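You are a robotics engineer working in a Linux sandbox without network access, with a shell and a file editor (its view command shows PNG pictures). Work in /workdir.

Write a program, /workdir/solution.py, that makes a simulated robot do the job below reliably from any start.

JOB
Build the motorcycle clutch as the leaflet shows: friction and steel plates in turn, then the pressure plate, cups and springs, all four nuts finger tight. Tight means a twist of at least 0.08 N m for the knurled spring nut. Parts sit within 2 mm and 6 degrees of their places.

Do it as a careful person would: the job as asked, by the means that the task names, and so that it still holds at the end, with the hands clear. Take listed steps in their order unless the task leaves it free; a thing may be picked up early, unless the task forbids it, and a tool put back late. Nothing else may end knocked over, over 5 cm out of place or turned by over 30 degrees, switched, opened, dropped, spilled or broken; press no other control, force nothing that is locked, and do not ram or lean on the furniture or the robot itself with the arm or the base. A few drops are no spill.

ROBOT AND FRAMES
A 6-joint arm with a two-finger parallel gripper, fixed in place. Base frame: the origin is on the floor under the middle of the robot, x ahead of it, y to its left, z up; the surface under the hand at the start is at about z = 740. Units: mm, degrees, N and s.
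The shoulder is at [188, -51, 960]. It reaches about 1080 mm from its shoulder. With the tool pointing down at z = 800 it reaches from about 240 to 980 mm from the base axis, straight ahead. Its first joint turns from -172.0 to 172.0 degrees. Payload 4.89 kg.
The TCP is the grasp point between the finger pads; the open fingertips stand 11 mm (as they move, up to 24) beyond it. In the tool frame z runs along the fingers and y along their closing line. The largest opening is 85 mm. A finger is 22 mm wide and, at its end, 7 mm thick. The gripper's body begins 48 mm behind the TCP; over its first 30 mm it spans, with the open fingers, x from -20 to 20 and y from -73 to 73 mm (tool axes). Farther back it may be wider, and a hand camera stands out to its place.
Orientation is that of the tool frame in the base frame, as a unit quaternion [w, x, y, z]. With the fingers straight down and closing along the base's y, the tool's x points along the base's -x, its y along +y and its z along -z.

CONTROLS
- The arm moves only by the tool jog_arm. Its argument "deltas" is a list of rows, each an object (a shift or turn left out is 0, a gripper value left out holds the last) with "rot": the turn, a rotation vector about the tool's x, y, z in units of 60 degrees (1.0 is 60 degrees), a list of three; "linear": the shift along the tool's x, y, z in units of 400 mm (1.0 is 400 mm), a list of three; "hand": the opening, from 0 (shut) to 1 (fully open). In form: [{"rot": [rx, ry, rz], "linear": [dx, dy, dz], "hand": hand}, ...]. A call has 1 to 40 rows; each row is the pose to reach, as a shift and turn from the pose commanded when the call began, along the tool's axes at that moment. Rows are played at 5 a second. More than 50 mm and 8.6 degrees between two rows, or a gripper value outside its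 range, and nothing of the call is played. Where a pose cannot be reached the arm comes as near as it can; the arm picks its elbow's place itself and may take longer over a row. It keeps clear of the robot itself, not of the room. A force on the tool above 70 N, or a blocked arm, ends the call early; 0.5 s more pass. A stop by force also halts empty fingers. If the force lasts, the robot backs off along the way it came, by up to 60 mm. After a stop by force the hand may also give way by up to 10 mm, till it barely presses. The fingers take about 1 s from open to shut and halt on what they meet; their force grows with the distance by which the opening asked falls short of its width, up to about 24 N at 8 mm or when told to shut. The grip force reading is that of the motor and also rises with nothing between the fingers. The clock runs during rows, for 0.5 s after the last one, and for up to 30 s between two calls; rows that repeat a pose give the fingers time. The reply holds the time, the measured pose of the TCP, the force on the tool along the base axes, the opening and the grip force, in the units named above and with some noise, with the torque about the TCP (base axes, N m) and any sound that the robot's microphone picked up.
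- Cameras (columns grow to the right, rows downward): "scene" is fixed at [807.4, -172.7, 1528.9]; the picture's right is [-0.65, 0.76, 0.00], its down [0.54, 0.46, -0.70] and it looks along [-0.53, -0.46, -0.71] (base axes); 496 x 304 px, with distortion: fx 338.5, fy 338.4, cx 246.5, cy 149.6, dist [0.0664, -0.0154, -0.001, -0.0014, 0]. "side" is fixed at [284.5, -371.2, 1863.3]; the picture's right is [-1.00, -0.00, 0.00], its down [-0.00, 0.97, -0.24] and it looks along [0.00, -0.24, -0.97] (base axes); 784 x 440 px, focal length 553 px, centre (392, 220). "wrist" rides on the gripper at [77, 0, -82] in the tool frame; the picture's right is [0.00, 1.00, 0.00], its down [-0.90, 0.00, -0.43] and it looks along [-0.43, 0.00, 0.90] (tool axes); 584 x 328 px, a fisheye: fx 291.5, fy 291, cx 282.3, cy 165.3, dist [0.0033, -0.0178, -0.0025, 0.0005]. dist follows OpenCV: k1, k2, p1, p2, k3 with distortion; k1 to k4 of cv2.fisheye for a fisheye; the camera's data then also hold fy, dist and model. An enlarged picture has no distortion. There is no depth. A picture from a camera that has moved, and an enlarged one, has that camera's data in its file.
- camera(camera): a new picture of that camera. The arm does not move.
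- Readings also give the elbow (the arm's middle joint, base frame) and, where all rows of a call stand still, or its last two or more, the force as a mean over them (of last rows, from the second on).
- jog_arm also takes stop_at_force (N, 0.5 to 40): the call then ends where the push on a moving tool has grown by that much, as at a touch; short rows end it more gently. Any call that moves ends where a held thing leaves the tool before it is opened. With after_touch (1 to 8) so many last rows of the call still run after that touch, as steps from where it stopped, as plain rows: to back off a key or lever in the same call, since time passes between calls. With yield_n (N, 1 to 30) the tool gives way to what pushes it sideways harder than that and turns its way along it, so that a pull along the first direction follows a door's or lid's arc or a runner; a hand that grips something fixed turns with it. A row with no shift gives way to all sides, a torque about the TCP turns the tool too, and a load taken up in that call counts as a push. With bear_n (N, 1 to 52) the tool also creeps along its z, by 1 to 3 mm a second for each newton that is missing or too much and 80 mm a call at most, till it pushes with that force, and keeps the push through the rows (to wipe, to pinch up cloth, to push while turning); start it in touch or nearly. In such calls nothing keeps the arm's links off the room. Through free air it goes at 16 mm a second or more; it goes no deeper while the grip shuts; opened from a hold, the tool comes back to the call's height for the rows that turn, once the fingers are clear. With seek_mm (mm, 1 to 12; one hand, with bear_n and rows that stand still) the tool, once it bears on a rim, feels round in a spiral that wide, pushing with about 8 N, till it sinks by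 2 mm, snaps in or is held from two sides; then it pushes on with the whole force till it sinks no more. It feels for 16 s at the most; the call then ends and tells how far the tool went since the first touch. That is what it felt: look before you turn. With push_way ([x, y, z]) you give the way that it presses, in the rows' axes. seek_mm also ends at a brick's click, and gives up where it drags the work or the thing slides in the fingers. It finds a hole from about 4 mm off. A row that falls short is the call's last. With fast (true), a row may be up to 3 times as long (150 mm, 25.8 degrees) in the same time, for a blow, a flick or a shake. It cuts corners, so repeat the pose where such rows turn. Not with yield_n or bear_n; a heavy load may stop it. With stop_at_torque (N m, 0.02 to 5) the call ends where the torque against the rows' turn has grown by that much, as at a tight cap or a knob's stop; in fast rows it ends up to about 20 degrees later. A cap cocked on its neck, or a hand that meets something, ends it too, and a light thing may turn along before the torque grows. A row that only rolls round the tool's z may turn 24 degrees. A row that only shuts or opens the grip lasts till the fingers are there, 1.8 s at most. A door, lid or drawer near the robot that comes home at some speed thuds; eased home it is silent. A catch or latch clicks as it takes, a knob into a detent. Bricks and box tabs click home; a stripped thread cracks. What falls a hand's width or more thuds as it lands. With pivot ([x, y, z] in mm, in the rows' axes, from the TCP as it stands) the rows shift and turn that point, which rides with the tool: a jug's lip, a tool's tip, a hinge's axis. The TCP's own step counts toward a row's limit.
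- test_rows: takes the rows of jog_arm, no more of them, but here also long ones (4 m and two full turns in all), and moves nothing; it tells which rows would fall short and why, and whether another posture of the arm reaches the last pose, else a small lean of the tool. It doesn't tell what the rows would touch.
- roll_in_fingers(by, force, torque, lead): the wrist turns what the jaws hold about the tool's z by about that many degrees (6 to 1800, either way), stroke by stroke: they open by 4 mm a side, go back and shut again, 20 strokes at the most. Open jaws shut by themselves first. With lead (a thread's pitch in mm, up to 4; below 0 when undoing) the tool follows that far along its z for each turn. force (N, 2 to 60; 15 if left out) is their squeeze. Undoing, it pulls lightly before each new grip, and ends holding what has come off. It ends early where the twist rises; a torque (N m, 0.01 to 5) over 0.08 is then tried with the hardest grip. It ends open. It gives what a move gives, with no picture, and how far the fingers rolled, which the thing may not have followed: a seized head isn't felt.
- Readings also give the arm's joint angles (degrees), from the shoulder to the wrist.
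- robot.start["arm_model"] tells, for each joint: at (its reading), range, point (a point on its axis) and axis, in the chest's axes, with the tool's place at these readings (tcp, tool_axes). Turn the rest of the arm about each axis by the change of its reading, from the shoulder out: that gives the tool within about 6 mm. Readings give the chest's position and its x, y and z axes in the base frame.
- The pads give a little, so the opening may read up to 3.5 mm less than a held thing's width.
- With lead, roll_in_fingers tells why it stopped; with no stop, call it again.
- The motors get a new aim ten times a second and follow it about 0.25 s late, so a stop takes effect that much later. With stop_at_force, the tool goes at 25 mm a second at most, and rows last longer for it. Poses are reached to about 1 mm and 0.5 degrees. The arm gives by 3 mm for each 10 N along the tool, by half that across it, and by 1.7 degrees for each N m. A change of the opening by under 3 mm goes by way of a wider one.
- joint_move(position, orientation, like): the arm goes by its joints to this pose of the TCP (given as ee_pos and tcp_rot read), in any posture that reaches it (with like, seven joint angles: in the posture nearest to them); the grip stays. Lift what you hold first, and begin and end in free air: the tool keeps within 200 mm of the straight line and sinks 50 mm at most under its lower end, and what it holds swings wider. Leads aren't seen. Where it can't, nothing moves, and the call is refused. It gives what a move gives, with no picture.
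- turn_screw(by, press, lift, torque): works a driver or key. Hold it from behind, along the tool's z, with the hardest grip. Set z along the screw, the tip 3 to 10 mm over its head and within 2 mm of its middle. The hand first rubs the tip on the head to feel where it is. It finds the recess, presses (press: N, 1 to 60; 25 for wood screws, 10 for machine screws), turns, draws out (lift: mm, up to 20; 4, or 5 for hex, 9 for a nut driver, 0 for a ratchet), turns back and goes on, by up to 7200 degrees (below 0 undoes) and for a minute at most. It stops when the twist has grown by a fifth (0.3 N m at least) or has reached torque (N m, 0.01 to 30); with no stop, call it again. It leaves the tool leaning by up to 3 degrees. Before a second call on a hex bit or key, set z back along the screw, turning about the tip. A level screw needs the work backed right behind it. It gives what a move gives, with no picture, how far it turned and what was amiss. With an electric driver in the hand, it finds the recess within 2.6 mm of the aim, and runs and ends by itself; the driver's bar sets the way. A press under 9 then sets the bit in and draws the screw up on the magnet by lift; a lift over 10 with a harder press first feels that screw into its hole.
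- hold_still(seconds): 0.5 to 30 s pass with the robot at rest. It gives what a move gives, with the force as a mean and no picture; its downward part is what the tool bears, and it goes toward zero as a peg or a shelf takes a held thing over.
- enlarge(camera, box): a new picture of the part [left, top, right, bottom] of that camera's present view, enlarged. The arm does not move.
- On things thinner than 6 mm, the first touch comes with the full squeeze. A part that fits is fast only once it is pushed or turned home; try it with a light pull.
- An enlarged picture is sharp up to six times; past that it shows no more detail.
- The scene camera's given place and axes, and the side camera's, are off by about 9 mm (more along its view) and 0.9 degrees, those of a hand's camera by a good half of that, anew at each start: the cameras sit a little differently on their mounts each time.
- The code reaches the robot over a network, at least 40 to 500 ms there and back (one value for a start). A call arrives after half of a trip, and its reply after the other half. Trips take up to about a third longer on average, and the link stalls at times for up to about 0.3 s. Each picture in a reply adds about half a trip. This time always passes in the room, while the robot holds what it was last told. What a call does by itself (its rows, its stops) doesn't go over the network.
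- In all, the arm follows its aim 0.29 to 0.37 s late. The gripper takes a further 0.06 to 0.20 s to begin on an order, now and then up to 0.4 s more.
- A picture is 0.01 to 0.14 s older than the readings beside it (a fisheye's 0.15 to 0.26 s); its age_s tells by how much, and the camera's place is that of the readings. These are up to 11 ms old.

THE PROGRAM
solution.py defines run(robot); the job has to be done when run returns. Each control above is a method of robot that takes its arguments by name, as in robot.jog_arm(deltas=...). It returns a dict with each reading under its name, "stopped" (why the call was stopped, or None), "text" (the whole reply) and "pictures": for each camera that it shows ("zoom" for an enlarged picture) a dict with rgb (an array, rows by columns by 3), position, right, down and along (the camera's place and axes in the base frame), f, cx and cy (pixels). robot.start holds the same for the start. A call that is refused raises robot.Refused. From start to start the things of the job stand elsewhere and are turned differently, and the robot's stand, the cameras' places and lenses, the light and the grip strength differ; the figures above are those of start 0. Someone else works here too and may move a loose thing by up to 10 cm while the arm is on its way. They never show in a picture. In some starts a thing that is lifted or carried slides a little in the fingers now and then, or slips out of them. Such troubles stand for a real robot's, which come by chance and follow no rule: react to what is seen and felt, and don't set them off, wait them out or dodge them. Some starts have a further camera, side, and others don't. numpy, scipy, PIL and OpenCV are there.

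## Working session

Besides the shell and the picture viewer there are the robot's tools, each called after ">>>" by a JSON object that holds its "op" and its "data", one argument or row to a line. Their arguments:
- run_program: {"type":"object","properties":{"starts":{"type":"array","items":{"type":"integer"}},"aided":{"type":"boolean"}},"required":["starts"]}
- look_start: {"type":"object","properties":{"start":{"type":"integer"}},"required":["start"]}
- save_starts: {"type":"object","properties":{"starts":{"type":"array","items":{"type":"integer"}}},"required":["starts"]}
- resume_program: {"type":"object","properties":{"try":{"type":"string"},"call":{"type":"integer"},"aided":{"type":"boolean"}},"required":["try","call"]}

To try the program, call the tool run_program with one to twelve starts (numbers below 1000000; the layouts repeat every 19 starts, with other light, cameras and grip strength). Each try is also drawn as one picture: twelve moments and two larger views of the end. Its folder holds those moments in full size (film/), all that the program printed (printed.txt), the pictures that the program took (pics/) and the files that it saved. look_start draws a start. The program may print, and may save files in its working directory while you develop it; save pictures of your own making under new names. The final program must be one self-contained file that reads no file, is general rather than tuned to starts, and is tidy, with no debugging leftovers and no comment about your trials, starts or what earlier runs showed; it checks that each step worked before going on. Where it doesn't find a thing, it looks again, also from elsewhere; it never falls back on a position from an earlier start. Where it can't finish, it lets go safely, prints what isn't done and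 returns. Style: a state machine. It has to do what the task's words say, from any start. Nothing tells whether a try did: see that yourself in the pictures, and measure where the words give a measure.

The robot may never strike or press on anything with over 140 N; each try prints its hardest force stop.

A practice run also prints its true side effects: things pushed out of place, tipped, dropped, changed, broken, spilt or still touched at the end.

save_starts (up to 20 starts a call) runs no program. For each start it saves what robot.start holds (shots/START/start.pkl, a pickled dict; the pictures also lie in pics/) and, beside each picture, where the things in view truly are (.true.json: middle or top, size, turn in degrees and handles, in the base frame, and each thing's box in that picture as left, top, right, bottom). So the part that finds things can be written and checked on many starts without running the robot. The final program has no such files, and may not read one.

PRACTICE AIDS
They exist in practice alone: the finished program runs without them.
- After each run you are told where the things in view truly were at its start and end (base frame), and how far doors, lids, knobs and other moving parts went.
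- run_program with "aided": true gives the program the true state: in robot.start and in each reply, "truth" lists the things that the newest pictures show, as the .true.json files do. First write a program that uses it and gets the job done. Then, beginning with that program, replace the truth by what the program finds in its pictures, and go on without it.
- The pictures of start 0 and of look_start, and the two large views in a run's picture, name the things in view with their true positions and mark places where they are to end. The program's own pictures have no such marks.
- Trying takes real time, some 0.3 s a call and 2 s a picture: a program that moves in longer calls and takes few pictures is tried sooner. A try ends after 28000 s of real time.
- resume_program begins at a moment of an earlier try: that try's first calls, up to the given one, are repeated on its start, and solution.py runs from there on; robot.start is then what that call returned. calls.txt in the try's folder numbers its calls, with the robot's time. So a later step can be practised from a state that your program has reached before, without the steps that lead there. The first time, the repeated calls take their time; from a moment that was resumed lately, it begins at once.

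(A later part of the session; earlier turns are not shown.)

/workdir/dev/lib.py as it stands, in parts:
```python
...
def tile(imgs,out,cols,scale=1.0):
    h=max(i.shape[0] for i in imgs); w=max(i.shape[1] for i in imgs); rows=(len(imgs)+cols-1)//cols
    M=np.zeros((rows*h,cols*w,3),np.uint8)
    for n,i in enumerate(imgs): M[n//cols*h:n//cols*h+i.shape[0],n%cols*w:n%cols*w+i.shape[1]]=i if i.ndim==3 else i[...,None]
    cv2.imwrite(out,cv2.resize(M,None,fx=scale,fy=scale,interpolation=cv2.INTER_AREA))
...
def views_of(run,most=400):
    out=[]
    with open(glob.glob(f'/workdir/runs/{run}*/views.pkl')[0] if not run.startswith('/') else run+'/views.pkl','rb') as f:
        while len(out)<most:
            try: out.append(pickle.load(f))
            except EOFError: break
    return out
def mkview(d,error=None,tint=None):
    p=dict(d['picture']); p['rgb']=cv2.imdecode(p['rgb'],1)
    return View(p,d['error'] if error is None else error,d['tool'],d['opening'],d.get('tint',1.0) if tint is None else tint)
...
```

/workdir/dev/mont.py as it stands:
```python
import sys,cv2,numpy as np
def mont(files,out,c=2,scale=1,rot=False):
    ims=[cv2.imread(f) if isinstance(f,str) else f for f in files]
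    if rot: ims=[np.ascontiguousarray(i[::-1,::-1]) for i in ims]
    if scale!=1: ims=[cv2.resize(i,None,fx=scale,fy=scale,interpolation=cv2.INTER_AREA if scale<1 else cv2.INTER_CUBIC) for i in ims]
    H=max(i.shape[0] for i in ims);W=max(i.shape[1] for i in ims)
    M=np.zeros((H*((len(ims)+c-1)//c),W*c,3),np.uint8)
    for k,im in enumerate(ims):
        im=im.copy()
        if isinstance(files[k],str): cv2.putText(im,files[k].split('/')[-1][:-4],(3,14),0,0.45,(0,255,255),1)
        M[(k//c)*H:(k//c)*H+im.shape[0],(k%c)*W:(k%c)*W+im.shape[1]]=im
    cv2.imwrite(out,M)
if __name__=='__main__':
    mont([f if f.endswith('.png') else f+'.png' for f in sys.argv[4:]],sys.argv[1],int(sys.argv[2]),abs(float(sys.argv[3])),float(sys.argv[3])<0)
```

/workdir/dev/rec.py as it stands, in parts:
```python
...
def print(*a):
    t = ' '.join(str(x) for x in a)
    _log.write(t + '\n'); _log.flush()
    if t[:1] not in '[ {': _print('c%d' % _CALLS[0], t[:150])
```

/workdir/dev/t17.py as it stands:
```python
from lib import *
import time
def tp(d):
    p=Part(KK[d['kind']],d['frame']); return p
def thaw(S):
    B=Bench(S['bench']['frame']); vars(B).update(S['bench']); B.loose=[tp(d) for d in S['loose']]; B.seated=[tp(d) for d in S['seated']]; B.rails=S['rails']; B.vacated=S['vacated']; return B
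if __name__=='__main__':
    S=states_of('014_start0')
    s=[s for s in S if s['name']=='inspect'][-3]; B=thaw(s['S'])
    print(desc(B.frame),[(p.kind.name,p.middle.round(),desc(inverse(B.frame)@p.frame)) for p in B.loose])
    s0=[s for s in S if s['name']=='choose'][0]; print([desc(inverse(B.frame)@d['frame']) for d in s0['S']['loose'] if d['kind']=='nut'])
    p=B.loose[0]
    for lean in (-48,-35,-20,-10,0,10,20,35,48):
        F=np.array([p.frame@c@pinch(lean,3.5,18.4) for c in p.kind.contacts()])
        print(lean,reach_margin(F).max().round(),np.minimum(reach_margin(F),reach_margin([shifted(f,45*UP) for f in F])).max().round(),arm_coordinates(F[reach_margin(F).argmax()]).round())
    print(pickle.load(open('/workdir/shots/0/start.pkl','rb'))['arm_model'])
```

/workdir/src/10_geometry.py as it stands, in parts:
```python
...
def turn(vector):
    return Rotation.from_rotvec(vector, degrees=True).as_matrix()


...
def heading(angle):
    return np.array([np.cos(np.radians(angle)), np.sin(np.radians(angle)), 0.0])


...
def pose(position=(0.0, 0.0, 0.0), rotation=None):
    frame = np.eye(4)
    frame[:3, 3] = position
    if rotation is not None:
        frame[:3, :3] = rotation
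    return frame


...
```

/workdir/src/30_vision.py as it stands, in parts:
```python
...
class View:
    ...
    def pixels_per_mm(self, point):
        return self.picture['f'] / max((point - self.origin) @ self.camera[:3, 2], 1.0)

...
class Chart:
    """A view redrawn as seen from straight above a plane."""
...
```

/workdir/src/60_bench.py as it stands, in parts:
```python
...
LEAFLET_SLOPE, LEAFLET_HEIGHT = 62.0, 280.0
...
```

>>> {"op": "run_program", "data": {
  "starts": [41,49,50,51,52,53,54,55]
}}

```text
start 41: the program ran to its end; ended at 1764 s after 621 calls; force stops 0; side effects: none; picture: runs/028_start41/film.png
truly, at the start (base frame, mm): friction plate middle [445.0, -477.0, 755.0], turned 180.0 degrees; steel clutch plate middle [65.0, -477.0, 754.0], turned -177.0 degrees; friction plate middle [445.0, -647.0, 755.0], turned 176.0 degrees; steel clutch plate middle [65.0, -647.0, 754.0], turned 178.0 degrees; friction plate middle [615.0, -477.0, 755.0], turned -175.0 degrees; steel clutch plate middle [-89.0, -478.0, 754.0], turned -177.0 degrees; friction plate middle [615.0, -647.0, 755.0], turned 177.0 degrees; pressure plate middle [75.0, -457.0, 766.0], turned 168.0 degrees; spring cup middle [340.0, -560.0, 750.0], turned -81.0 degrees; clutch spring middle [168.0, -641.0, 755.0], turned -31.0 degrees; spring cup middle [227.0, -489.0, 750.0], turned 158.0 degrees; clutch spring middle [335.0, -496.0, 755.0], turned -169.0 degrees; spring cup middle [262.0, -410.0, 750.0], turned -82.0 degrees; clutch spring middle [331.0, -376.0, 755.0], turned -47.0 degrees; spring cup middle [292.0, -497.0, 750.0], turned 50.0 degrees; clutch spring middle [168.0, -686.0, 755.0], turned -23.0 degrees
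truly, at the end (base frame, mm): friction plate middle [255.0, -639.0, 780.0], turned 180.0 degrees; steel clutch plate middle [255.0, -640.0, 790.0], turned -180.0 degrees; friction plate middle [255.0, -640.0, 774.0], turned -180.0 degrees; steel clutch plate middle [255.0, -640.0, 777.0], turned 180.0 degrees; friction plate middle [255.0, -640.0, 793.0], turned -179.0 degrees; steel clutch plate middle [255.0, -641.0, 784.0], turned 180.0 degrees; friction plate middle [255.0, -640.0, 787.0], turned -180.0 degrees; pressure plate middle [255.0, -640.0, 806.0], turned 90.0 degrees; spring cup middle [276.0, -618.0, 791.0], turned -81.0 degrees; spring cup middle [232.0, -618.0, 791.0], turned 143.0 degrees; clutch spring middle [232.0, -618.0, 798.0], turned 159.0 degrees; spring cup middle [277.0, -662.0, 791.0], turned -83.0 degrees; clutch spring middle [277.0, -662.0, 798.0], turned -64.0 degrees; spring cup middle [233.0, -662.0, 791.0], turned 47.0 degrees; knurled spring nut middle [277.0, -618.0, 820.0], turned 118.0 degrees; knurled spring nut middle [233.0, -618.0, 820.0], turned -16.0 degrees
c621 the clutch is built
c621 END t1764 seated 20 cpu 138 wall 1177

start 49: the program ran to its end; ended at 1766 s after 703 calls; force stops 0; side effects: none; picture: runs/028_start49/film.png
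truly, at the start (base frame, mm): friction plate middle [445.0, -577.0, 755.0], turned 180.0 degrees; steel clutch plate middle [65.0, -577.0, 754.0], turned -177.0 degrees; friction plate middle [445.0, -747.0, 755.0], turned 176.0 degrees; steel clutch plate middle [65.0, -747.0, 754.0], turned 178.0 degrees; friction plate middle [615.0, -577.0, 755.0], turned -175.0 degrees; steel clutch plate middle [-105.0, -577.0, 754.0], turned -179.0 degrees; friction plate middle [615.0, -747.0, 755.0], turned 177.0 degrees; pressure plate middle [-175.0, -770.0, 760.0], turned -39.0 degrees; spring cup middle [217.0, -648.0, 750.0], turned 171.0 degrees; clutch spring middle [358.0, -480.0, 755.0], turned 11.0 degrees; spring cup middle [144.0, -847.0, 750.0], turned 142.0 degrees; clutch spring middle [497.0, -479.0, 755.0], turned -84.0 degrees; spring cup middle [308.0, -583.0, 750.0], turned -153.0 degrees; clutch spring middle [321.0, -628.0, 755.0], turned -33.0 degrees; spring cup middle [223.0, -581.0, 750.0], turned 63.0 degrees; clutch spring middle [139.0, -480.0, 755.0], turned -141.0 degrees
truly, at the end (base frame, mm): friction plate middle [255.0, -739.0, 780.0], turned -180.0 degrees; steel clutch plate middle [255.0, -739.0, 784.0], turned -180.0 degrees; friction plate middle [255.0, -740.0, 774.0], turned 180.0 degrees; steel clutch plate middle [255.0, -740.0, 777.0], turned 180.0 degrees; friction plate middle [255.0, -740.0, 793.0], turned -180.0 degrees; steel clutch plate middle [254.0, -740.0, 790.0], turned -180.0 degrees; friction plate middle [254.0, -740.0, 787.0], turned 180.0 degrees; pressure plate middle [255.0, -740.0, 806.0], turned -1.0 degrees; spring cup middle [233.0, -718.0, 791.0], turned 169.0 degrees; clutch spring middle [233.0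, -762.0, 798.0], turned -3.0 degrees; spring cup middle [233.0, -762.0, 791.0], turned 131.0 degrees; clutch spring middle [276.0, -762.0, 798.0], turned -142.0 degrees; spring cup middle [276.0, -719.0, 791.0], turned 177.0 degrees; clutch spring middle [276.0, -718.0, 798.0], turned -33.0 degrees; spring cup middle [277.0, -762.0, 791.0], turned 62.0 degrees; clutch spring middle [233.0, -718.0, 798.0], turned -109.0 degrees
c511 insert: the spring does not go down to its place
c570 carry: stopped in row 12: the held thing left the tool; the commanded pose is now the measured one
c703 the clutch is built
c703 END t1766 seated 20 cpu 121 wall 1237

start 50: the program ran to its end; ended at 1952 s after 740 calls; force stops 0; side effects: none; picture: runs/028_start50/film.png
truly, at the start (base frame, mm): friction plate middle [495.0, -577.0, 755.0], turned 180.0 degrees; steel clutch plate middle [115.0, -577.0, 754.0], turned -177.0 degrees; friction plate middle [495.0, -747.0, 755.0], turned 176.0 degrees; steel clutch plate middle [115.0, -747.0, 754.0], turned 178.0 degrees; friction plate middle [681.0, -580.0, 755.0], turned -177.0 degrees; steel clutch plate middle [-45.0, -583.0, 754.0], turned 178.0 degrees; friction plate middle [665.0, -747.0, 755.0], turned 177.0 degrees; pressure plate middle [162.0, -818.0, 762.0], turned 139.0 degrees; spring cup middle [281.0, -639.0, 750.0], turned 56.0 degrees; clutch spring middle [299.0, -568.0, 755.0], turned 129.0 degrees; spring cup middle [332.0, -631.0, 750.0], turned 162.0 degrees; clutch spring middle [222.0, -681.0, 755.0], turned -144.0 degrees; spring cup middle [364.0, -491.0, 750.0], turned 159.0 degrees; clutch spring middle [380.0, -646.0, 755.0], turned -94.0 degrees; spring cup middle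 [216.0, -526.0, 750.0], turned -130.0 degrees; clutch spring middle [212.0, -606.0, 755.0], turned 96.0 degrees
truly, at the end (base frame, mm): friction plate middle [305.0, -741.0, 780.0], turned 180.0 degrees; steel clutch plate middle [305.0, -740.0, 777.0], turned 180.0 degrees; friction plate middle [305.0, -739.0, 774.0], turned -180.0 degrees; steel clutch plate middle [305.0, -740.0, 784.0], turned -180.0 degrees; friction plate middle [305.0, -740.0, 793.0], turned -180.0 degrees; steel clutch plate middle [305.0, -740.0, 790.0], turned 180.0 degrees; friction plate middle [304.0, -740.0, 787.0], turned 180.0 degrees; pressure plate middle [305.0, -740.0, 806.0], turned 90.0 degrees; spring cup middle [282.0, -718.0, 791.0], turned 70.0 degrees; clutch spring middle [326.0, -763.0, 798.0], turned 127.0 degrees; spring cup middle [327.0, -719.0, 791.0], turned 169.0 degrees; clutch spring middle [283.0, -719.0, 798.0], turned -145.0 degrees; spring cup middle [327.0, -762.0, 791.0], turned 172.0 degrees; clutch spring middle [283.0, -762.0, 798.0], turned -112.0 degrees; spring cup middle [283.0, -761.0, 791.0], turned -133.0 degrees; clutch spring middle [327.0, -718.0, 798.0], turned 159.0 degrees
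c740 the clutch is built
c740 END t1951 seated 20 cpu 118 wall 1277

start 51: the program ran to its end; ended at 1761 s after 630 calls; force stops 0; side effects: none; picture: runs/028_start51/film.png
truly, at the start (base frame, mm): friction plate middle [617.0, -128.0, 755.0], turned -135.0 degrees; steel clutch plate middle [348.0, -397.0, 754.0], turned -132.0 degrees; friction plate middle [737.0, -249.0, 755.0], turned -139.0 degrees; steel clutch plate middle [468.0, -517.0, 754.0], turned -137.0 degrees; friction plate middle [741.0, 19.0, 753.0], turned -136.0 degrees; steel clutch plate middle [234.0, -510.0, 754.0], turned -136.0 degrees; friction plate middle [857.0, -128.0, 755.0], turned -138.0 degrees; pressure plate middle [349.0, -638.0, 764.0], turned -161.0 degrees; spring cup middle [510.0, -343.0, 750.0], turned 120.0 degrees; clutch spring middle [443.0, -216.0, 755.0], turned -137.0 degrees; spring cup middle [458.0, -316.0, 750.0], turned -128.0 degrees; clutch spring middle [516.0, -262.0, 755.0], turned 174.0 degrees; spring cup middle [522.0, -183.0, 750.0], turned 43.0 degrees; clutch spring middle [356.0, -262.0, 755.0], turned -56.0 degrees; spring cup middle [665.0, -464.0, 750.0], turned -71.0 degrees; clutch spring middle [470.0, -156.0, 755.0], turned -10.0 degrees
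truly, at the end (base frame, mm): friction plate middle [598.0, -378.0, 780.0], turned -135.0 degrees; steel clutch plate middle [598.0, -378.0, 784.0], turned -135.0 degrees; friction plate middle [598.0, -378.0, 774.0], turned -135.0 degrees; steel clutch plate middle [598.0, -378.0, 777.0], turned -135.0 degrees; friction plate middle [598.0, -378.0, 793.0], turned 135.0 degrees; steel clutch plate middle [598.0, -379.0, 790.0], turned -135.0 degrees; friction plate middle [598.0, -377.0, 787.0], turned 135.0 degrees; pressure plate middle [597.0, -379.0, 806.0], turned -135.0 degrees; spring cup middle [566.0, -379.0, 791.0], turned 112.0 degrees; clutch spring middle [597.0, -410.0, 798.0], turned -137.0 degrees; spring cup middle [628.0, -379.0, 791.0], turned -121.0 degrees; clutch spring middle [597.0, -347.0, 798.0], turned 175.0 degrees; spring cup middle [597.0, -347.0, 791.0], turned 17.0 degrees; clutch spring middle [628.0, -378.0, 798.0], turned -43.0 degrees; spring cup middle [597.0, -409.0, 791.0], turned -74.0 degrees; clutch spring middle [566.0, -378.0, 798.0], turned 22.0 degrees
c49 carry: the friction plate slipped out
c630 the clutch is built
c630 END t1761 seated 20 cpu 126 wall 1204

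start 52: the program ran to its end; ended at 1770 s after 707 calls; force stops 0; side effects: none; picture: runs/028_start52/film.png
truly, at the start (base frame, mm): friction plate middle [495.0, -477.0, 755.0], turned 180.0 degrees; steel clutch plate middle [115.0, -477.0, 754.0], turned -177.0 degrees; friction plate middle [495.0, -647.0, 755.0], turned 176.0 degrees; steel clutch plate middle [115.0, -647.0, 754.0], turned 178.0 degrees; friction plate middle [688.0, -473.0, 755.0], turned -171.0 degrees; steel clutch plate middle [-55.0, -477.0, 754.0], turned -179.0 degrees; friction plate middle [665.0, -647.0, 755.0], turned 177.0 degrees; pressure plate middle [108.0, -504.0, 766.0], turned 158.0 degrees; spring cup middle [263.0, -760.0, 750.0], turned -46.0 degrees; clutch spring middle [386.0, -416.0, 755.0], turned 106.0 degrees; spring cup middle [232.0, -428.0, 750.0], turned 65.0 degrees; clutch spring middle [394.0, -520.0, 755.0], turned 4.0 degrees; spring cup middle [380.0, -737.0, 750.0], turned -34.0 degrees; clutch spring middle [338.0, -388.0, 755.0], turned 64.0 degrees; spring cup middle [257.0, -511.0, 750.0], turned -138.0 degrees; clutch spring middle [384.0, -478.0, 755.0], turned 70.0 degrees
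truly, at the end (base frame, mm): friction plate middle [305.0, -640.0, 780.0], turned 180.0 degrees; steel clutch plate middle [305.0, -640.0, 784.0], turned -180.0 degrees; friction plate middle [305.0, -640.0, 774.0], turned 180.0 degrees; steel clutch plate middle [305.0, -639.0, 777.0], turned 180.0 degrees; friction plate middle [305.0, -640.0, 793.0], turned 135.0 degrees; steel clutch plate middle [305.0, -640.0, 790.0], turned -180.0 degrees; friction plate middle [305.0, -640.0, 787.0], turned 180.0 degrees; pressure plate middle [305.0, -640.0, 806.0], turned 90.0 degrees; spring cup middle [283.0, -662.0, 791.0], turned -50.0 degrees; clutch spring middle [283.0, -618.0, 798.0], turned 108.0 degrees; spring cup middle [283.0, -618.0, 791.0], turned 64.0 degrees; clutch spring middle [327.0, -618.0, 798.0], turned -10.0 degrees; spring cup middle [327.0, -661.0, 791.0], turned -36.0 degrees; clutch spring middle [283.0, -662.0, 798.0], turned 36.0 degrees; spring cup middle [327.0, -618.0, 791.0], turned -133.0 degrees; clutch spring middle [327.0, -661.0, 798.0], turned 86.0 degrees
c426 pick: the cup is not where it was
c707 the clutch is built
c707 END t1769 seated 20 cpu 131 wall 1189

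start 53: the program ran to its end; ended at 1832 s after 773 calls; force stops 0; side effects: none; picture: runs/028_start53/film.png
truly, at the start (base frame, mm): friction plate middle [395.0, -577.0, 755.0], turned 180.0 degrees; steel clutch plate middle [15.0, -577.0, 754.0], turned -177.0 degrees; friction plate middle [395.0, -747.0, 755.0], turned 176.0 degrees; steel clutch plate middle [15.0, -747.0, 754.0], turned 178.0 degrees; friction plate middle [581.0, -581.0, 755.0], turned -176.0 degrees; steel clutch plate middle [-156.0, -576.0, 754.0], turned -178.0 degrees; friction plate middle [565.0, -747.0, 755.0], turned 177.0 degrees; pressure plate middle [-149.0, -659.0, 766.0], turned -97.0 degrees; spring cup middle [144.0, -650.0, 750.0], turned 149.0 degrees; clutch spring middle [152.0, -841.0, 755.0], turned -118.0 degrees; spring cup middle [211.0, -638.0, 750.0], turned -87.0 degrees; clutch spring middle [280.0, -642.0, 755.0], turned 139.0 degrees; spring cup middle [282.0, -827.0, 750.0], turned -119.0 degrees; clutch spring middle [112.0, -743.0, 755.0], turned -55.0 degrees; spring cup middle [190.0, -502.0, 750.0], turned -166.0 degrees; clutch spring middle [211.0, -840.0, 755.0], turned 66.0 degrees
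truly, at the end (base frame, mm): friction plate middle [205.0, -740.0, 780.0], turned 180.0 degrees; steel clutch plate middle [205.0, -740.0, 784.0], turned -180.0 degrees; friction plate middle [205.0, -740.0, 774.0], turned -180.0 degrees; steel clutch plate middle [205.0, -740.0, 777.0], turned -180.0 degrees; friction plate middle [205.0, -740.0, 793.0], turned 180.0 degrees; steel clutch plate middle [205.0, -741.0, 790.0], turned 180.0 degrees; friction plate middle [205.0, -740.0, 787.0], turned 180.0 degrees; pressure plate middle [205.0, -740.0, 806.0], turned -90.0 degrees; spring cup middle [183.0, -718.0, 791.0], turned 148.0 degrees; clutch spring middle [227.0, -761.0, 798.0], turned -176.0 degrees; spring cup middle [226.0, -718.0, 791.0], turned -83.0 degrees; clutch spring middle [227.0, -718.0, 798.0], turned 154.0 degrees; spring cup middle [227.0, -761.0, 791.0], turned -113.0 degrees; clutch spring middle [183.0, -762.0, 798.0], turned -41.0 degrees; spring cup middle [183.0, -762.0, 791.0], turned -66.0 degrees; clutch spring middle [183.0, -718.0, 798.0], turned -26.0 degrees
c470 carry: stopped in row 10: the held thing left the tool; the commanded pose is now the measured one
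c773 the clutch is built
c773 END t1832 seated 20 cpu 138 wall 1263

start 54: the program ran to its end; ended at 1578 s after 548 calls; force stops 0; side effects: none; picture: runs/028_start54/film.png
truly, at the start (base frame, mm): friction plate middle [477.0, 545.0, 755.0], turned -90.0 degrees; steel clutch plate middle [477.0, 165.0, 754.0], turned -87.0 degrees; friction plate middle [647.0, 545.0, 755.0], turned -94.0 degrees; steel clutch plate middle [647.0, 165.0, 754.0], turned -92.0 degrees; friction plate middle [477.0, 735.0, 755.0], turned -87.0 degrees; steel clutch plate middle [476.0, 11.0, 754.0], turned -88.0 degrees; friction plate middle [647.0, 715.0, 755.0], turned -93.0 degrees; pressure plate middle [725.0, 94.0, 760.0], turned 163.0 degrees; spring cup middle [435.0, 338.0, 750.0], turned 22.0 degrees; clutch spring middle [724.0, 409.0, 755.0], turned -63.0 degrees; spring cup middle [443.0, 416.0, 750.0], turned 88.0 degrees; clutch spring middle [757.0, 319.0, 755.0], turned -87.0 degrees; spring cup middle [547.0, 334.0, 750.0], turned -171.0 degrees; clutch spring middle [715.0, 447.0, 755.0], turned 7.0 degrees; spring cup middle [473.0, 285.0, 750.0], turned -87.0 degrees; clutch spring middle [544.0, 280.0, 755.0], turned -165.0 degrees
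truly, at the end (base frame, mm): friction plate middle [640.0, 355.0, 780.0], turned -90.0 degrees; steel clutch plate middle [640.0, 355.0, 777.0], turned -90.0 degrees; friction plate middle [641.0, 355.0, 774.0], turned -90.0 degrees; steel clutch plate middle [640.0, 355.0, 784.0], turned -90.0 degrees; friction plate middle [640.0, 355.0, 793.0], turned -90.0 degrees; steel clutch plate middle [639.0, 355.0, 790.0], turned -90.0 degrees; friction plate middle [640.0, 355.0, 787.0], turned -90.0 degrees; pressure plate middle [640.0, 355.0, 806.0], turned -180.0 degrees; spring cup middle [661.0, 333.0, 791.0], turned -7.0 degrees; clutch spring middle [662.0, 376.0, 798.0], turned -62.0 degrees; spring cup middle [618.0, 377.0, 791.0], turned 63.0 degrees; clutch spring middle [618.0, 377.0, 798.0], turned -89.0 degrees; spring cup middle [617.0, 333.0, 791.0], turned -172.0 degrees; clutch spring middle [661.0, 333.0, 798.0], turned -51.0 degrees; spring cup middle [662.0, 377.0, 791.0], turned -86.0 degrees; clutch spring middle [617.0, 333.0, 798.0], turned -152.0 degrees
c548 the clutch is built
c548 END t1577 seated 20 cpu 114 wall 1071

start 55: the program ran to its end; ended at 1734 s after 706 calls; force stops 0; side effects: none; picture: runs/028_start55/film.png
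truly, at the start (base frame, mm): friction plate middle [345.0, -577.0, 755.0], turned 180.0 degrees; steel clutch plate middle [-36.0, -578.0, 754.0], turned -177.0 degrees; friction plate middle [345.0, -747.0, 755.0], turned 176.0 degrees; steel clutch plate middle [-35.0, -747.0, 754.0], turned 178.0 degrees; friction plate middle [533.0, -585.0, 755.0], turned -179.0 degrees; steel clutch plate middle [-205.0, -577.0, 754.0], turned -179.0 degrees; friction plate middle [515.0, -747.0, 755.0], turned 177.0 degrees; pressure plate middle [-62.0, -615.0, 766.0], turned 14.0 degrees; spring cup middle [61.0, -780.0, 750.0], turned 2.0 degrees; clutch spring middle [245.0, -753.0, 755.0], turned 7.0 degrees; spring cup middle [198.0, -626.0, 750.0], turned -107.0 degrees; clutch spring middle [225.0, -846.0, 755.0], turned -138.0 degrees; spring cup middle [83.0, -616.0, 750.0], turned 6.0 degrees; clutch spring middle [66.0, -572.0, 755.0], turned 149.0 degrees; spring cup middle [84.0, -515.0, 750.0], turned -120.0 degrees; clutch spring middle [69.0, -828.0, 755.0], turned 141.0 degrees
truly, at the end (base frame, mm): friction plate middle [155.0, -741.0, 780.0], turned 180.0 degrees; steel clutch plate middle [155.0, -739.0, 784.0], turned 180.0 degrees; friction plate middle [155.0, -741.0, 774.0], turned 180.0 degrees; steel clutch plate middle [155.0, -740.0, 777.0], turned -180.0 degrees; friction plate middle [155.0, -740.0, 793.0], turned 90.0 degrees; steel clutch plate middle [155.0, -740.0, 790.0], turned -180.0 degrees; friction plate middle [155.0, -740.0, 787.0], turned 180.0 degrees; pressure plate middle [155.0, -740.0, 806.0], turned 90.0 degrees; spring cup middle [132.0, -719.0, 791.0], turned -56.0 degrees; clutch spring middle [176.0, -718.0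, 798.0], turned 2.0 degrees; spring cup middle [176.0, -719.0, 791.0], turned -115.0 degrees; clutch spring middle [176.0, -762.0, 798.0], turned -153.0 degrees; spring cup middle [133.0, -762.0, 791.0], turned 12.0 degrees; clutch spring middle [132.0, -719.0, 798.0], turned 132.0 degrees; spring cup middle [176.0, -762.0, 791.0], turned -113.0 degrees; clutch spring middle [133.0, -762.0, 798.0], turned 158.0 degrees
c48 carry: the friction plate slipped out
c498 check: the spring does not sit in its place
c706 the clutch is built
c706 END t1734 seated 20 cpu 137 wall 1186
```

```bash
cd /workdir; f(){ grep -v "fit see_held\|fit pick\|release\|^{" runs/028_start$1/log.txt | cut -c1-150; }; f 41 | grep -A12 "search" | head -24; echo ----49; f 49 | grep -B8 -A42 "does not go down"; echo ---55;  f 55 | grep -B8 -A22 "does not sit"
```

```text
[c178 t336] search 
[c178 t336] inspect #5 pressure plate (-180.1 183.2 14.9 y78.2 t0.0)
[c180 t339] pick lean 0 sq 1 open 30.7 low 0
[c186 t354] carry 
[c189 t360] set_aside lean 1 to (-189.2 -6.8 12.8 y133.1 t0.5)
   lowered True [-0.56  0.43  0.04] [ 0.3 -0.3 -2.1]
[c194 t368] inspect #5 steel plate (-180.1 183.2 12.6 y78.2 t0.0)
[c197 t372] inspect #5 steel plate (-189.8 162.4 12.4 y2.9 t0.3)
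[c199 t376] pick lean 0 sq 1 open 28.4 low 0
[c204 t389] carry 
[c207 t395] insert 
[c215 t406] check 
   sits steel plate (0.1 0.3 0.1 y0.3 t0.2) a0.96 c1.00
----49
   lowered True [-0.42 -0.82  0.31] [-0.5 -0.6 -0.4]
[c484 t779] check 
   sits spring (-0.3 -0.5 -0.2 y-0.0 t0.2) a0.64 c1.00
[c487 t782] inspect #13 spring (103.4 260.6 0.1 y-0.0 t0.0)
[c489 t785] pick lean 0 sq 1 open 27.6 low 0
[c495 t797] carry 
[c498 t803] insert 
   lowered False [-0.72  2.13  3.28] [ 0.2  0.1 -0.9]
insert: the spring does not go down to its place
[c511 t824] recover 
[c511 t824] carry 
[c514 t828] insert 
   lowered True [-0.13  0.93  1.15] [-0.1 -0.4 -0.9]
[c530 t854] check 
   sits spring (0.3 0.5 0.1 y-0.0 t0.2) a0.76 c1.00
[c533 t857] inspect #14 spring (-116.0 259.6 0.1 y-0.0 t0.1)
[c535 t860] pick lean 0 sq 1 open 27.6 low 0
[c541 t872] carry 
[c544 t877] insert 
   lowered True [-0.11  0.96 -0.32] [0.4 0.2 0.3]
[c555 t896] check 
   sits spring (-0.1 0.3 0.9 y0.0 t0.1) a0.70 c1.00
[c558 t899] inspect #15 spring (242.6 261.5 0.1 y-0.0 t0.0)
[c560 t902] pick lean 0 sq 1 open 27.6 low 0
[c567 t916] carry 
carry: stopped in row 12: the held thing left the tool; the commanded pose is now the measured one
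[c570 t922] recover 
[c570 t922] search 
   sits spring (-0.9 -0.2 1.0 y-0.0 t0.2) a0.27 c0.00
[c572 t923] inspect #15 spring (127.9 96.0 -0.0 y-0.0 t0.0)
[c574 t928] examine spring [128.  96.  15.]
   stance spring (126.0 93.8 2.6 y7.4 t2.3) low 2.5
   examined 0.75 0.64
[c580 t938] pick lean 0 sq 1 open 27.6 low 0
[c587 t952] carry 
[c590 t958] insert 
   lowered True [ 1.06  0.05 -0.52] [ 0.5 -0.6  0.3]
[c601 t977] check 
   sits spring (-0.1 -0.4 -0.2 y0.0 t0.1) a0.74 c1.00
[c604 t980] inspect #16 nut (20.9 106.7 -0.0 y-0.0 t0.0)
[c606 t982] pick lean 0 sq 1 open 30.4 low 0
[c611 t994] carry 
[c614 t999] insert 
   lowered True [-0.37  0.18 -0.01] [ 0.  -1.3  0.3]
[c621 t1007] tighten 
[c624 t1176] check 
   sits nut (-0.1 -0.1 -0.2 y-0.0 t0.0) a0.93 c0.00
[c627 t1179] inspect #17 nut (-26.4 226.1 -0.1 y-0.0 t0.0)
[c629 t1182] pick lean 0 sq 1 open 30.4 low 0
[c636 t1194] carry 
[c639 t1200] insert 
---55
   examined 0.60 0.69
[c474 t756] pick lean 0 sq 1 open 27.6 low 0
[c479 t766] carry 
[c482 t772] insert 
   lowered True [-0.59  0.11  1.25] [-0.1  0.2 -0.8]
[c493 t790] check 
   sits spring (-0.1 0.3 -0.2 y0.0 t0.1) a0.42 c0.88
   sits spring (-0.1 0.2 -0.4 y0.0 t0.0) a0.42 c0.88
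check: the spring does not sit in its place
[c498 t794] recover 
[c498 t794] search 
   sits spring (-0.1 -0.1 -1.2 y0.0 t0.0) a0.65 c0.81
   sits spring (0.3 -0.9 -0.3 y0.0 t0.2) a0.46 c0.00
   sits spring (0.8 1.2 -0.9 y-0.0 t0.4) a0.50 c0.00
   sits spring (0.3 -0.1 2.1 y-0.0 t0.1) a0.29 c0.00
[c500 t796] inspect #13 spring (-88.2 167.8 0.1 y-0.1 t0.1)
[c502 t800] pick lean 0 sq 1 open 27.6 low 0
[c509 t814] carry 
[c512 t819] insert 
   lowered True [-0.16  0.61 -0.12] [-0.2  0.2 -0.3]
[c524 t839] check 
   sits spring (-0.5 -0.6 0.9 y0.0 t0.2) a0.70 c1.00
[c527 t842] inspect #14 spring (-86.3 -87.7 0.0 y-0.1 t0.0)
[c529 t844] pick lean 0 sq 1 open 27.6 low 0
[c535 t856] carry 
[c538 t861] insert 
   lowered True [-0.06  0.17  0.23] [-0.7  0.4 -0.6]
[c546 t876] check 
   sits spring (0.6 0.8 -1.0 y0.0 t0.2) a0.62 c1.00
[c549 t878] inspect #15 spring (70.1 -106.0 -0.0 y-0.1 t0.0)
[c551 t880] pick lean 0 sq 1 open 27.6 low 0
```

```bash
cd /workdir; for s in 41 49 50 51 52 53 54 55; do echo $s $(grep -o "^\[c[0-9]* t[0-9]*\] [a-z_]*" runs/028_start$s/log.txt | awk '{print $3}' | sort | uniq -c | awk '$2!="inspect"&&$2!="carry"&&$2!="calibrate"&&$2!="survey"&&$2!="find_basket"&&$2!="choose"&&$2!="retreat"{printf "%s:%s ",$2,$1}'); done; grep "^{" runs/028_start50/log.txt | cut -c1-330 | head -12
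```

```text
41 check:20 examine:3 insert:20 pick:23 search:1 set_aside:3 tighten:4
49 check:21 examine:1 insert:21 pick:22 recover:2 rub_home:1 search:1 set_aside:1 tighten:4
50 check:20 examine:2 insert:20 pick:23 set_aside:3 tighten:4
51 check:20 examine:2 insert:20 pick:22 recover:1 search:1 set_aside:1 tighten:4
52 check:21 examine:2 insert:20 pick:24 recover:1 rub_home:1 set_aside:3 tighten:4
53 check:20 examine:4 insert:20 pick:25 recover:1 search:2 set_aside:4 tighten:4
54 check:20 insert:20 pick:21 set_aside:1 tighten:4
55 check:20 examine:2 insert:20 pick:26 recover:2 search:2 set_aside:5 tighten:4
{'stopped': None, 'time_s': 1237.4, 'ee_pos': [325.9, -717.7, 846.5], 'contact_force': [-0.5, -0.1, 0.7], 'mean force': [0.11, 0.16, -0.01], 'ft_torque': [0.0, -0.02, -0.05], 'grip_width': 28.2, 'grip_force': 0.1, 'fingers rolled': 1060.0, 'strokes': 7}
{'stopped': None, 'time_s': 1298.7, 'ee_pos': [326.8, -718.4, 845.4], 'contact_force': [-0.9, 0.3, -0.5], 'mean force': [-0.02, -0.11, 0.0], 'ft_torque': [-0.01, 0.0, 0.01], 'grip_width': 28.2, 'grip_force': 0.0, 'fingers rolled': 900.0, 'strokes': 6}
{'stopped': 'the twist at the wrist rose to the torque asked for', 'time_s': 1333.2, 'ee_pos': [326.5, -718.1, 845.4], 'contact_force': [0.0, -0.9, 0.5], 'mean force': [-0.02, 0.08, 0.09], 'ft_torque': [0.01, 0.01, 0.03], 'grip_width': 28.2, 'grip_force': 0.0, 'fingers rolled': 208.0, 'strokes': 4}
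{'stopped': None, 'time_s': 1448.5, 'ee_pos': [283.2, -718.6, 846.6], 'contact_force': [-0.4, 0.8, -0.3], 'mean force': [0.06, -0.18, -0.21], 'ft_torque': [0.0, 0.01, -0.01], 'grip_width': 28.3, 'grip_force': 0.1, 'fingers rolled': 1040.0, 'strokes': 7}
{'stopped': None, 'time_s': 1509.8, 'ee_pos': [283.4, -718.1, 845.3], 'contact_force': [0.1, 0.4, -0.4], 'mean force': [-0.03, -0.17, -0.04], 'ft_torque': [-0.01, -0.03, 0.02], 'grip_width': 28.3, 'grip_force': 0.0, 'fingers rolled': 900.0, 'strokes': 6}
{'stopped': 'the twist at the wrist rose to the torque asked for', 'time_s': 1544.3, 'ee_pos': [283.0, -717.5, 845.1], 'contact_force': [0.0, 0.6, 0.6], 'mean force': [-0.16, 0.02, 0.04], 'ft_torque': [-0.02, 0.03, 0.0], 'grip_width': 28.3, 'grip_force': 0.0, 'fingers rolled': 209.0, 'strokes': 4}
{'stopped': None, 'time_s': 1642.6, 'ee_pos': [283.1, -762.7, 845.6], 'contact_force': [-0.1, 0.4, 0.6], 'mean force': [0.0, 0.12, 0.03], 'ft_torque': [-0.04, 0.0, -0.05], 'grip_width': 28.2, 'grip_force': 0.0, 'fingers rolled': 1040.0, 'strokes': 7}
{'stopped': None, 'time_s': 1703.5, 'ee_pos': [282.7, -762.0, 843.4], 'contact_force': [0.1, 1.1, -0.1], 'mean force': [-0.03, -0.16, 0.12], 'ft_torque': [0.01, -0.01, 0.01], 'grip_width': 28.2, 'grip_force': 0.1, 'fingers rolled': 900.0, 'strokes': 6}
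{'stopped': 'the twist at the wrist rose to the torque asked for', 'time_s': 1745.2, 'ee_pos': [283.1, -761.4, 843.4], 'contact_force': [-0.1, -0.1, -0.3], 'mean force': [0.0, -0.15, -0.04], 'ft_torque': [-0.02, -0.01, 0.0], 'grip_width': 28.9, 'grip_force': 0.0, 'fingers rolled': 209.0, 'strokes': 5}
{'stopped': None, 'time_s': 1847.3, 'ee_pos': [326.9, -761.8, 846.4], 'contact_force': [-0.2, -0.8, -0.4], 'mean force': [-0.02, 0.02, -0.11], 'ft_torque': [0.02, 0.02, 0.01], 'grip_width': 28.1, 'grip_force': 0.0, 'fingers rolled': 1070.0, 'strokes': 7}
{'stopped': None, 'time_s': 1908.8, 'ee_pos': [327.0, -761.8, 844.6], 'contact_force': [1.3, 0.0, -0.1], 'mean force': [0.02, -0.05, 0.13], 'ft_torque': [0.05, 0.0, -0.01], 'grip_width': 28.1, 'grip_force': 0.1, 'fingers rolled': 900.0, 'strokes': 6}
{'stopped': 'the twist at the wrist rose to the torque asked for', 'time_s': 1945.0, 'ee_pos': [326.7, -761.9, 843.6], 'contact_force': [0.1, 0.2, 0.7], 'mean force': [0.03, -0.01, 0.0], 'ft_torque': [0.04, -0.03, -0.03], 'grip_width': 28.1, 'grip_force': 0.1, 'fingers rolled': 306.0, 'strokes': 4}
```

```bash
cd /workdir; ls v | head -50; ls runs | head -30; ls runs/001*/pics | head
```

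```text
20.png
22.png
23.png
24.png
a.png
b.png
c.png
m_scene_0.png
m_scene_18.png
m_scene_9.png
m_side_0.png
m_side_12.png
m_side_16.png
m_side_4.png
m_side_8.png
m_wrist_0.png
m_wrist_18.png
m_wrist_9.png
002_start0
003_start0
004_start0
005_start0
006_start0
007_start0
008_start0
009_start0
010_start19
010_start21
010_start25
010_start26
011_start13
011_start16
011_start5
012_start13
013_start13
014_start0
014_start13
014_start16
014_start5
014_start6
015_start13
015_start5
016_start0
016_start13
016_start16
016_start6
017_start1
017_start2ls: cannot access 'runs/001*/pics': No such file or directory
```

```bash
cd /workdir/dev; cat > t48.py <<'E'
from lib import *
from t17 import thaw
best=[]
for run in ('028_start49','028_start50','028_start55','028_start41'):
    D=views_of(run,30)
    B=thaw(D[-1]['state'])
    c,s,_=heading(LEAFLET_SLOPE)
    fr=B.leaflet@pose([0,-150*c,150*s],turn([-LEAFLET_SLOPE,0,0]))
    for d in D[:19]:
        v=mkview(d); ch=Chart(v,fr,260,0.5)
        seen=ch.seen[200:840].mean(); best.append((seen*v.pixels_per_mm(fr[:3,3]),run,d['n'],ch.rgb[200:860,::-1,::-1].astype(np.uint8)))
best.sort(key=lambda x:-x[0]); print([b[:3] for b in best[:4]])
tile([b[3] for b in best[:2]],'/workdir/v/a.png',1)
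E
python t48.py
```

```text
[(np.float64(0.5498156617901042), '028_start55', 13), (np.float64(0.4700911897830955), '028_start49', 13), (np.float64(0.46963451625238223), '028_start50', 13), (np.float64(0.46045974078487956), '028_start41', 13)]
```

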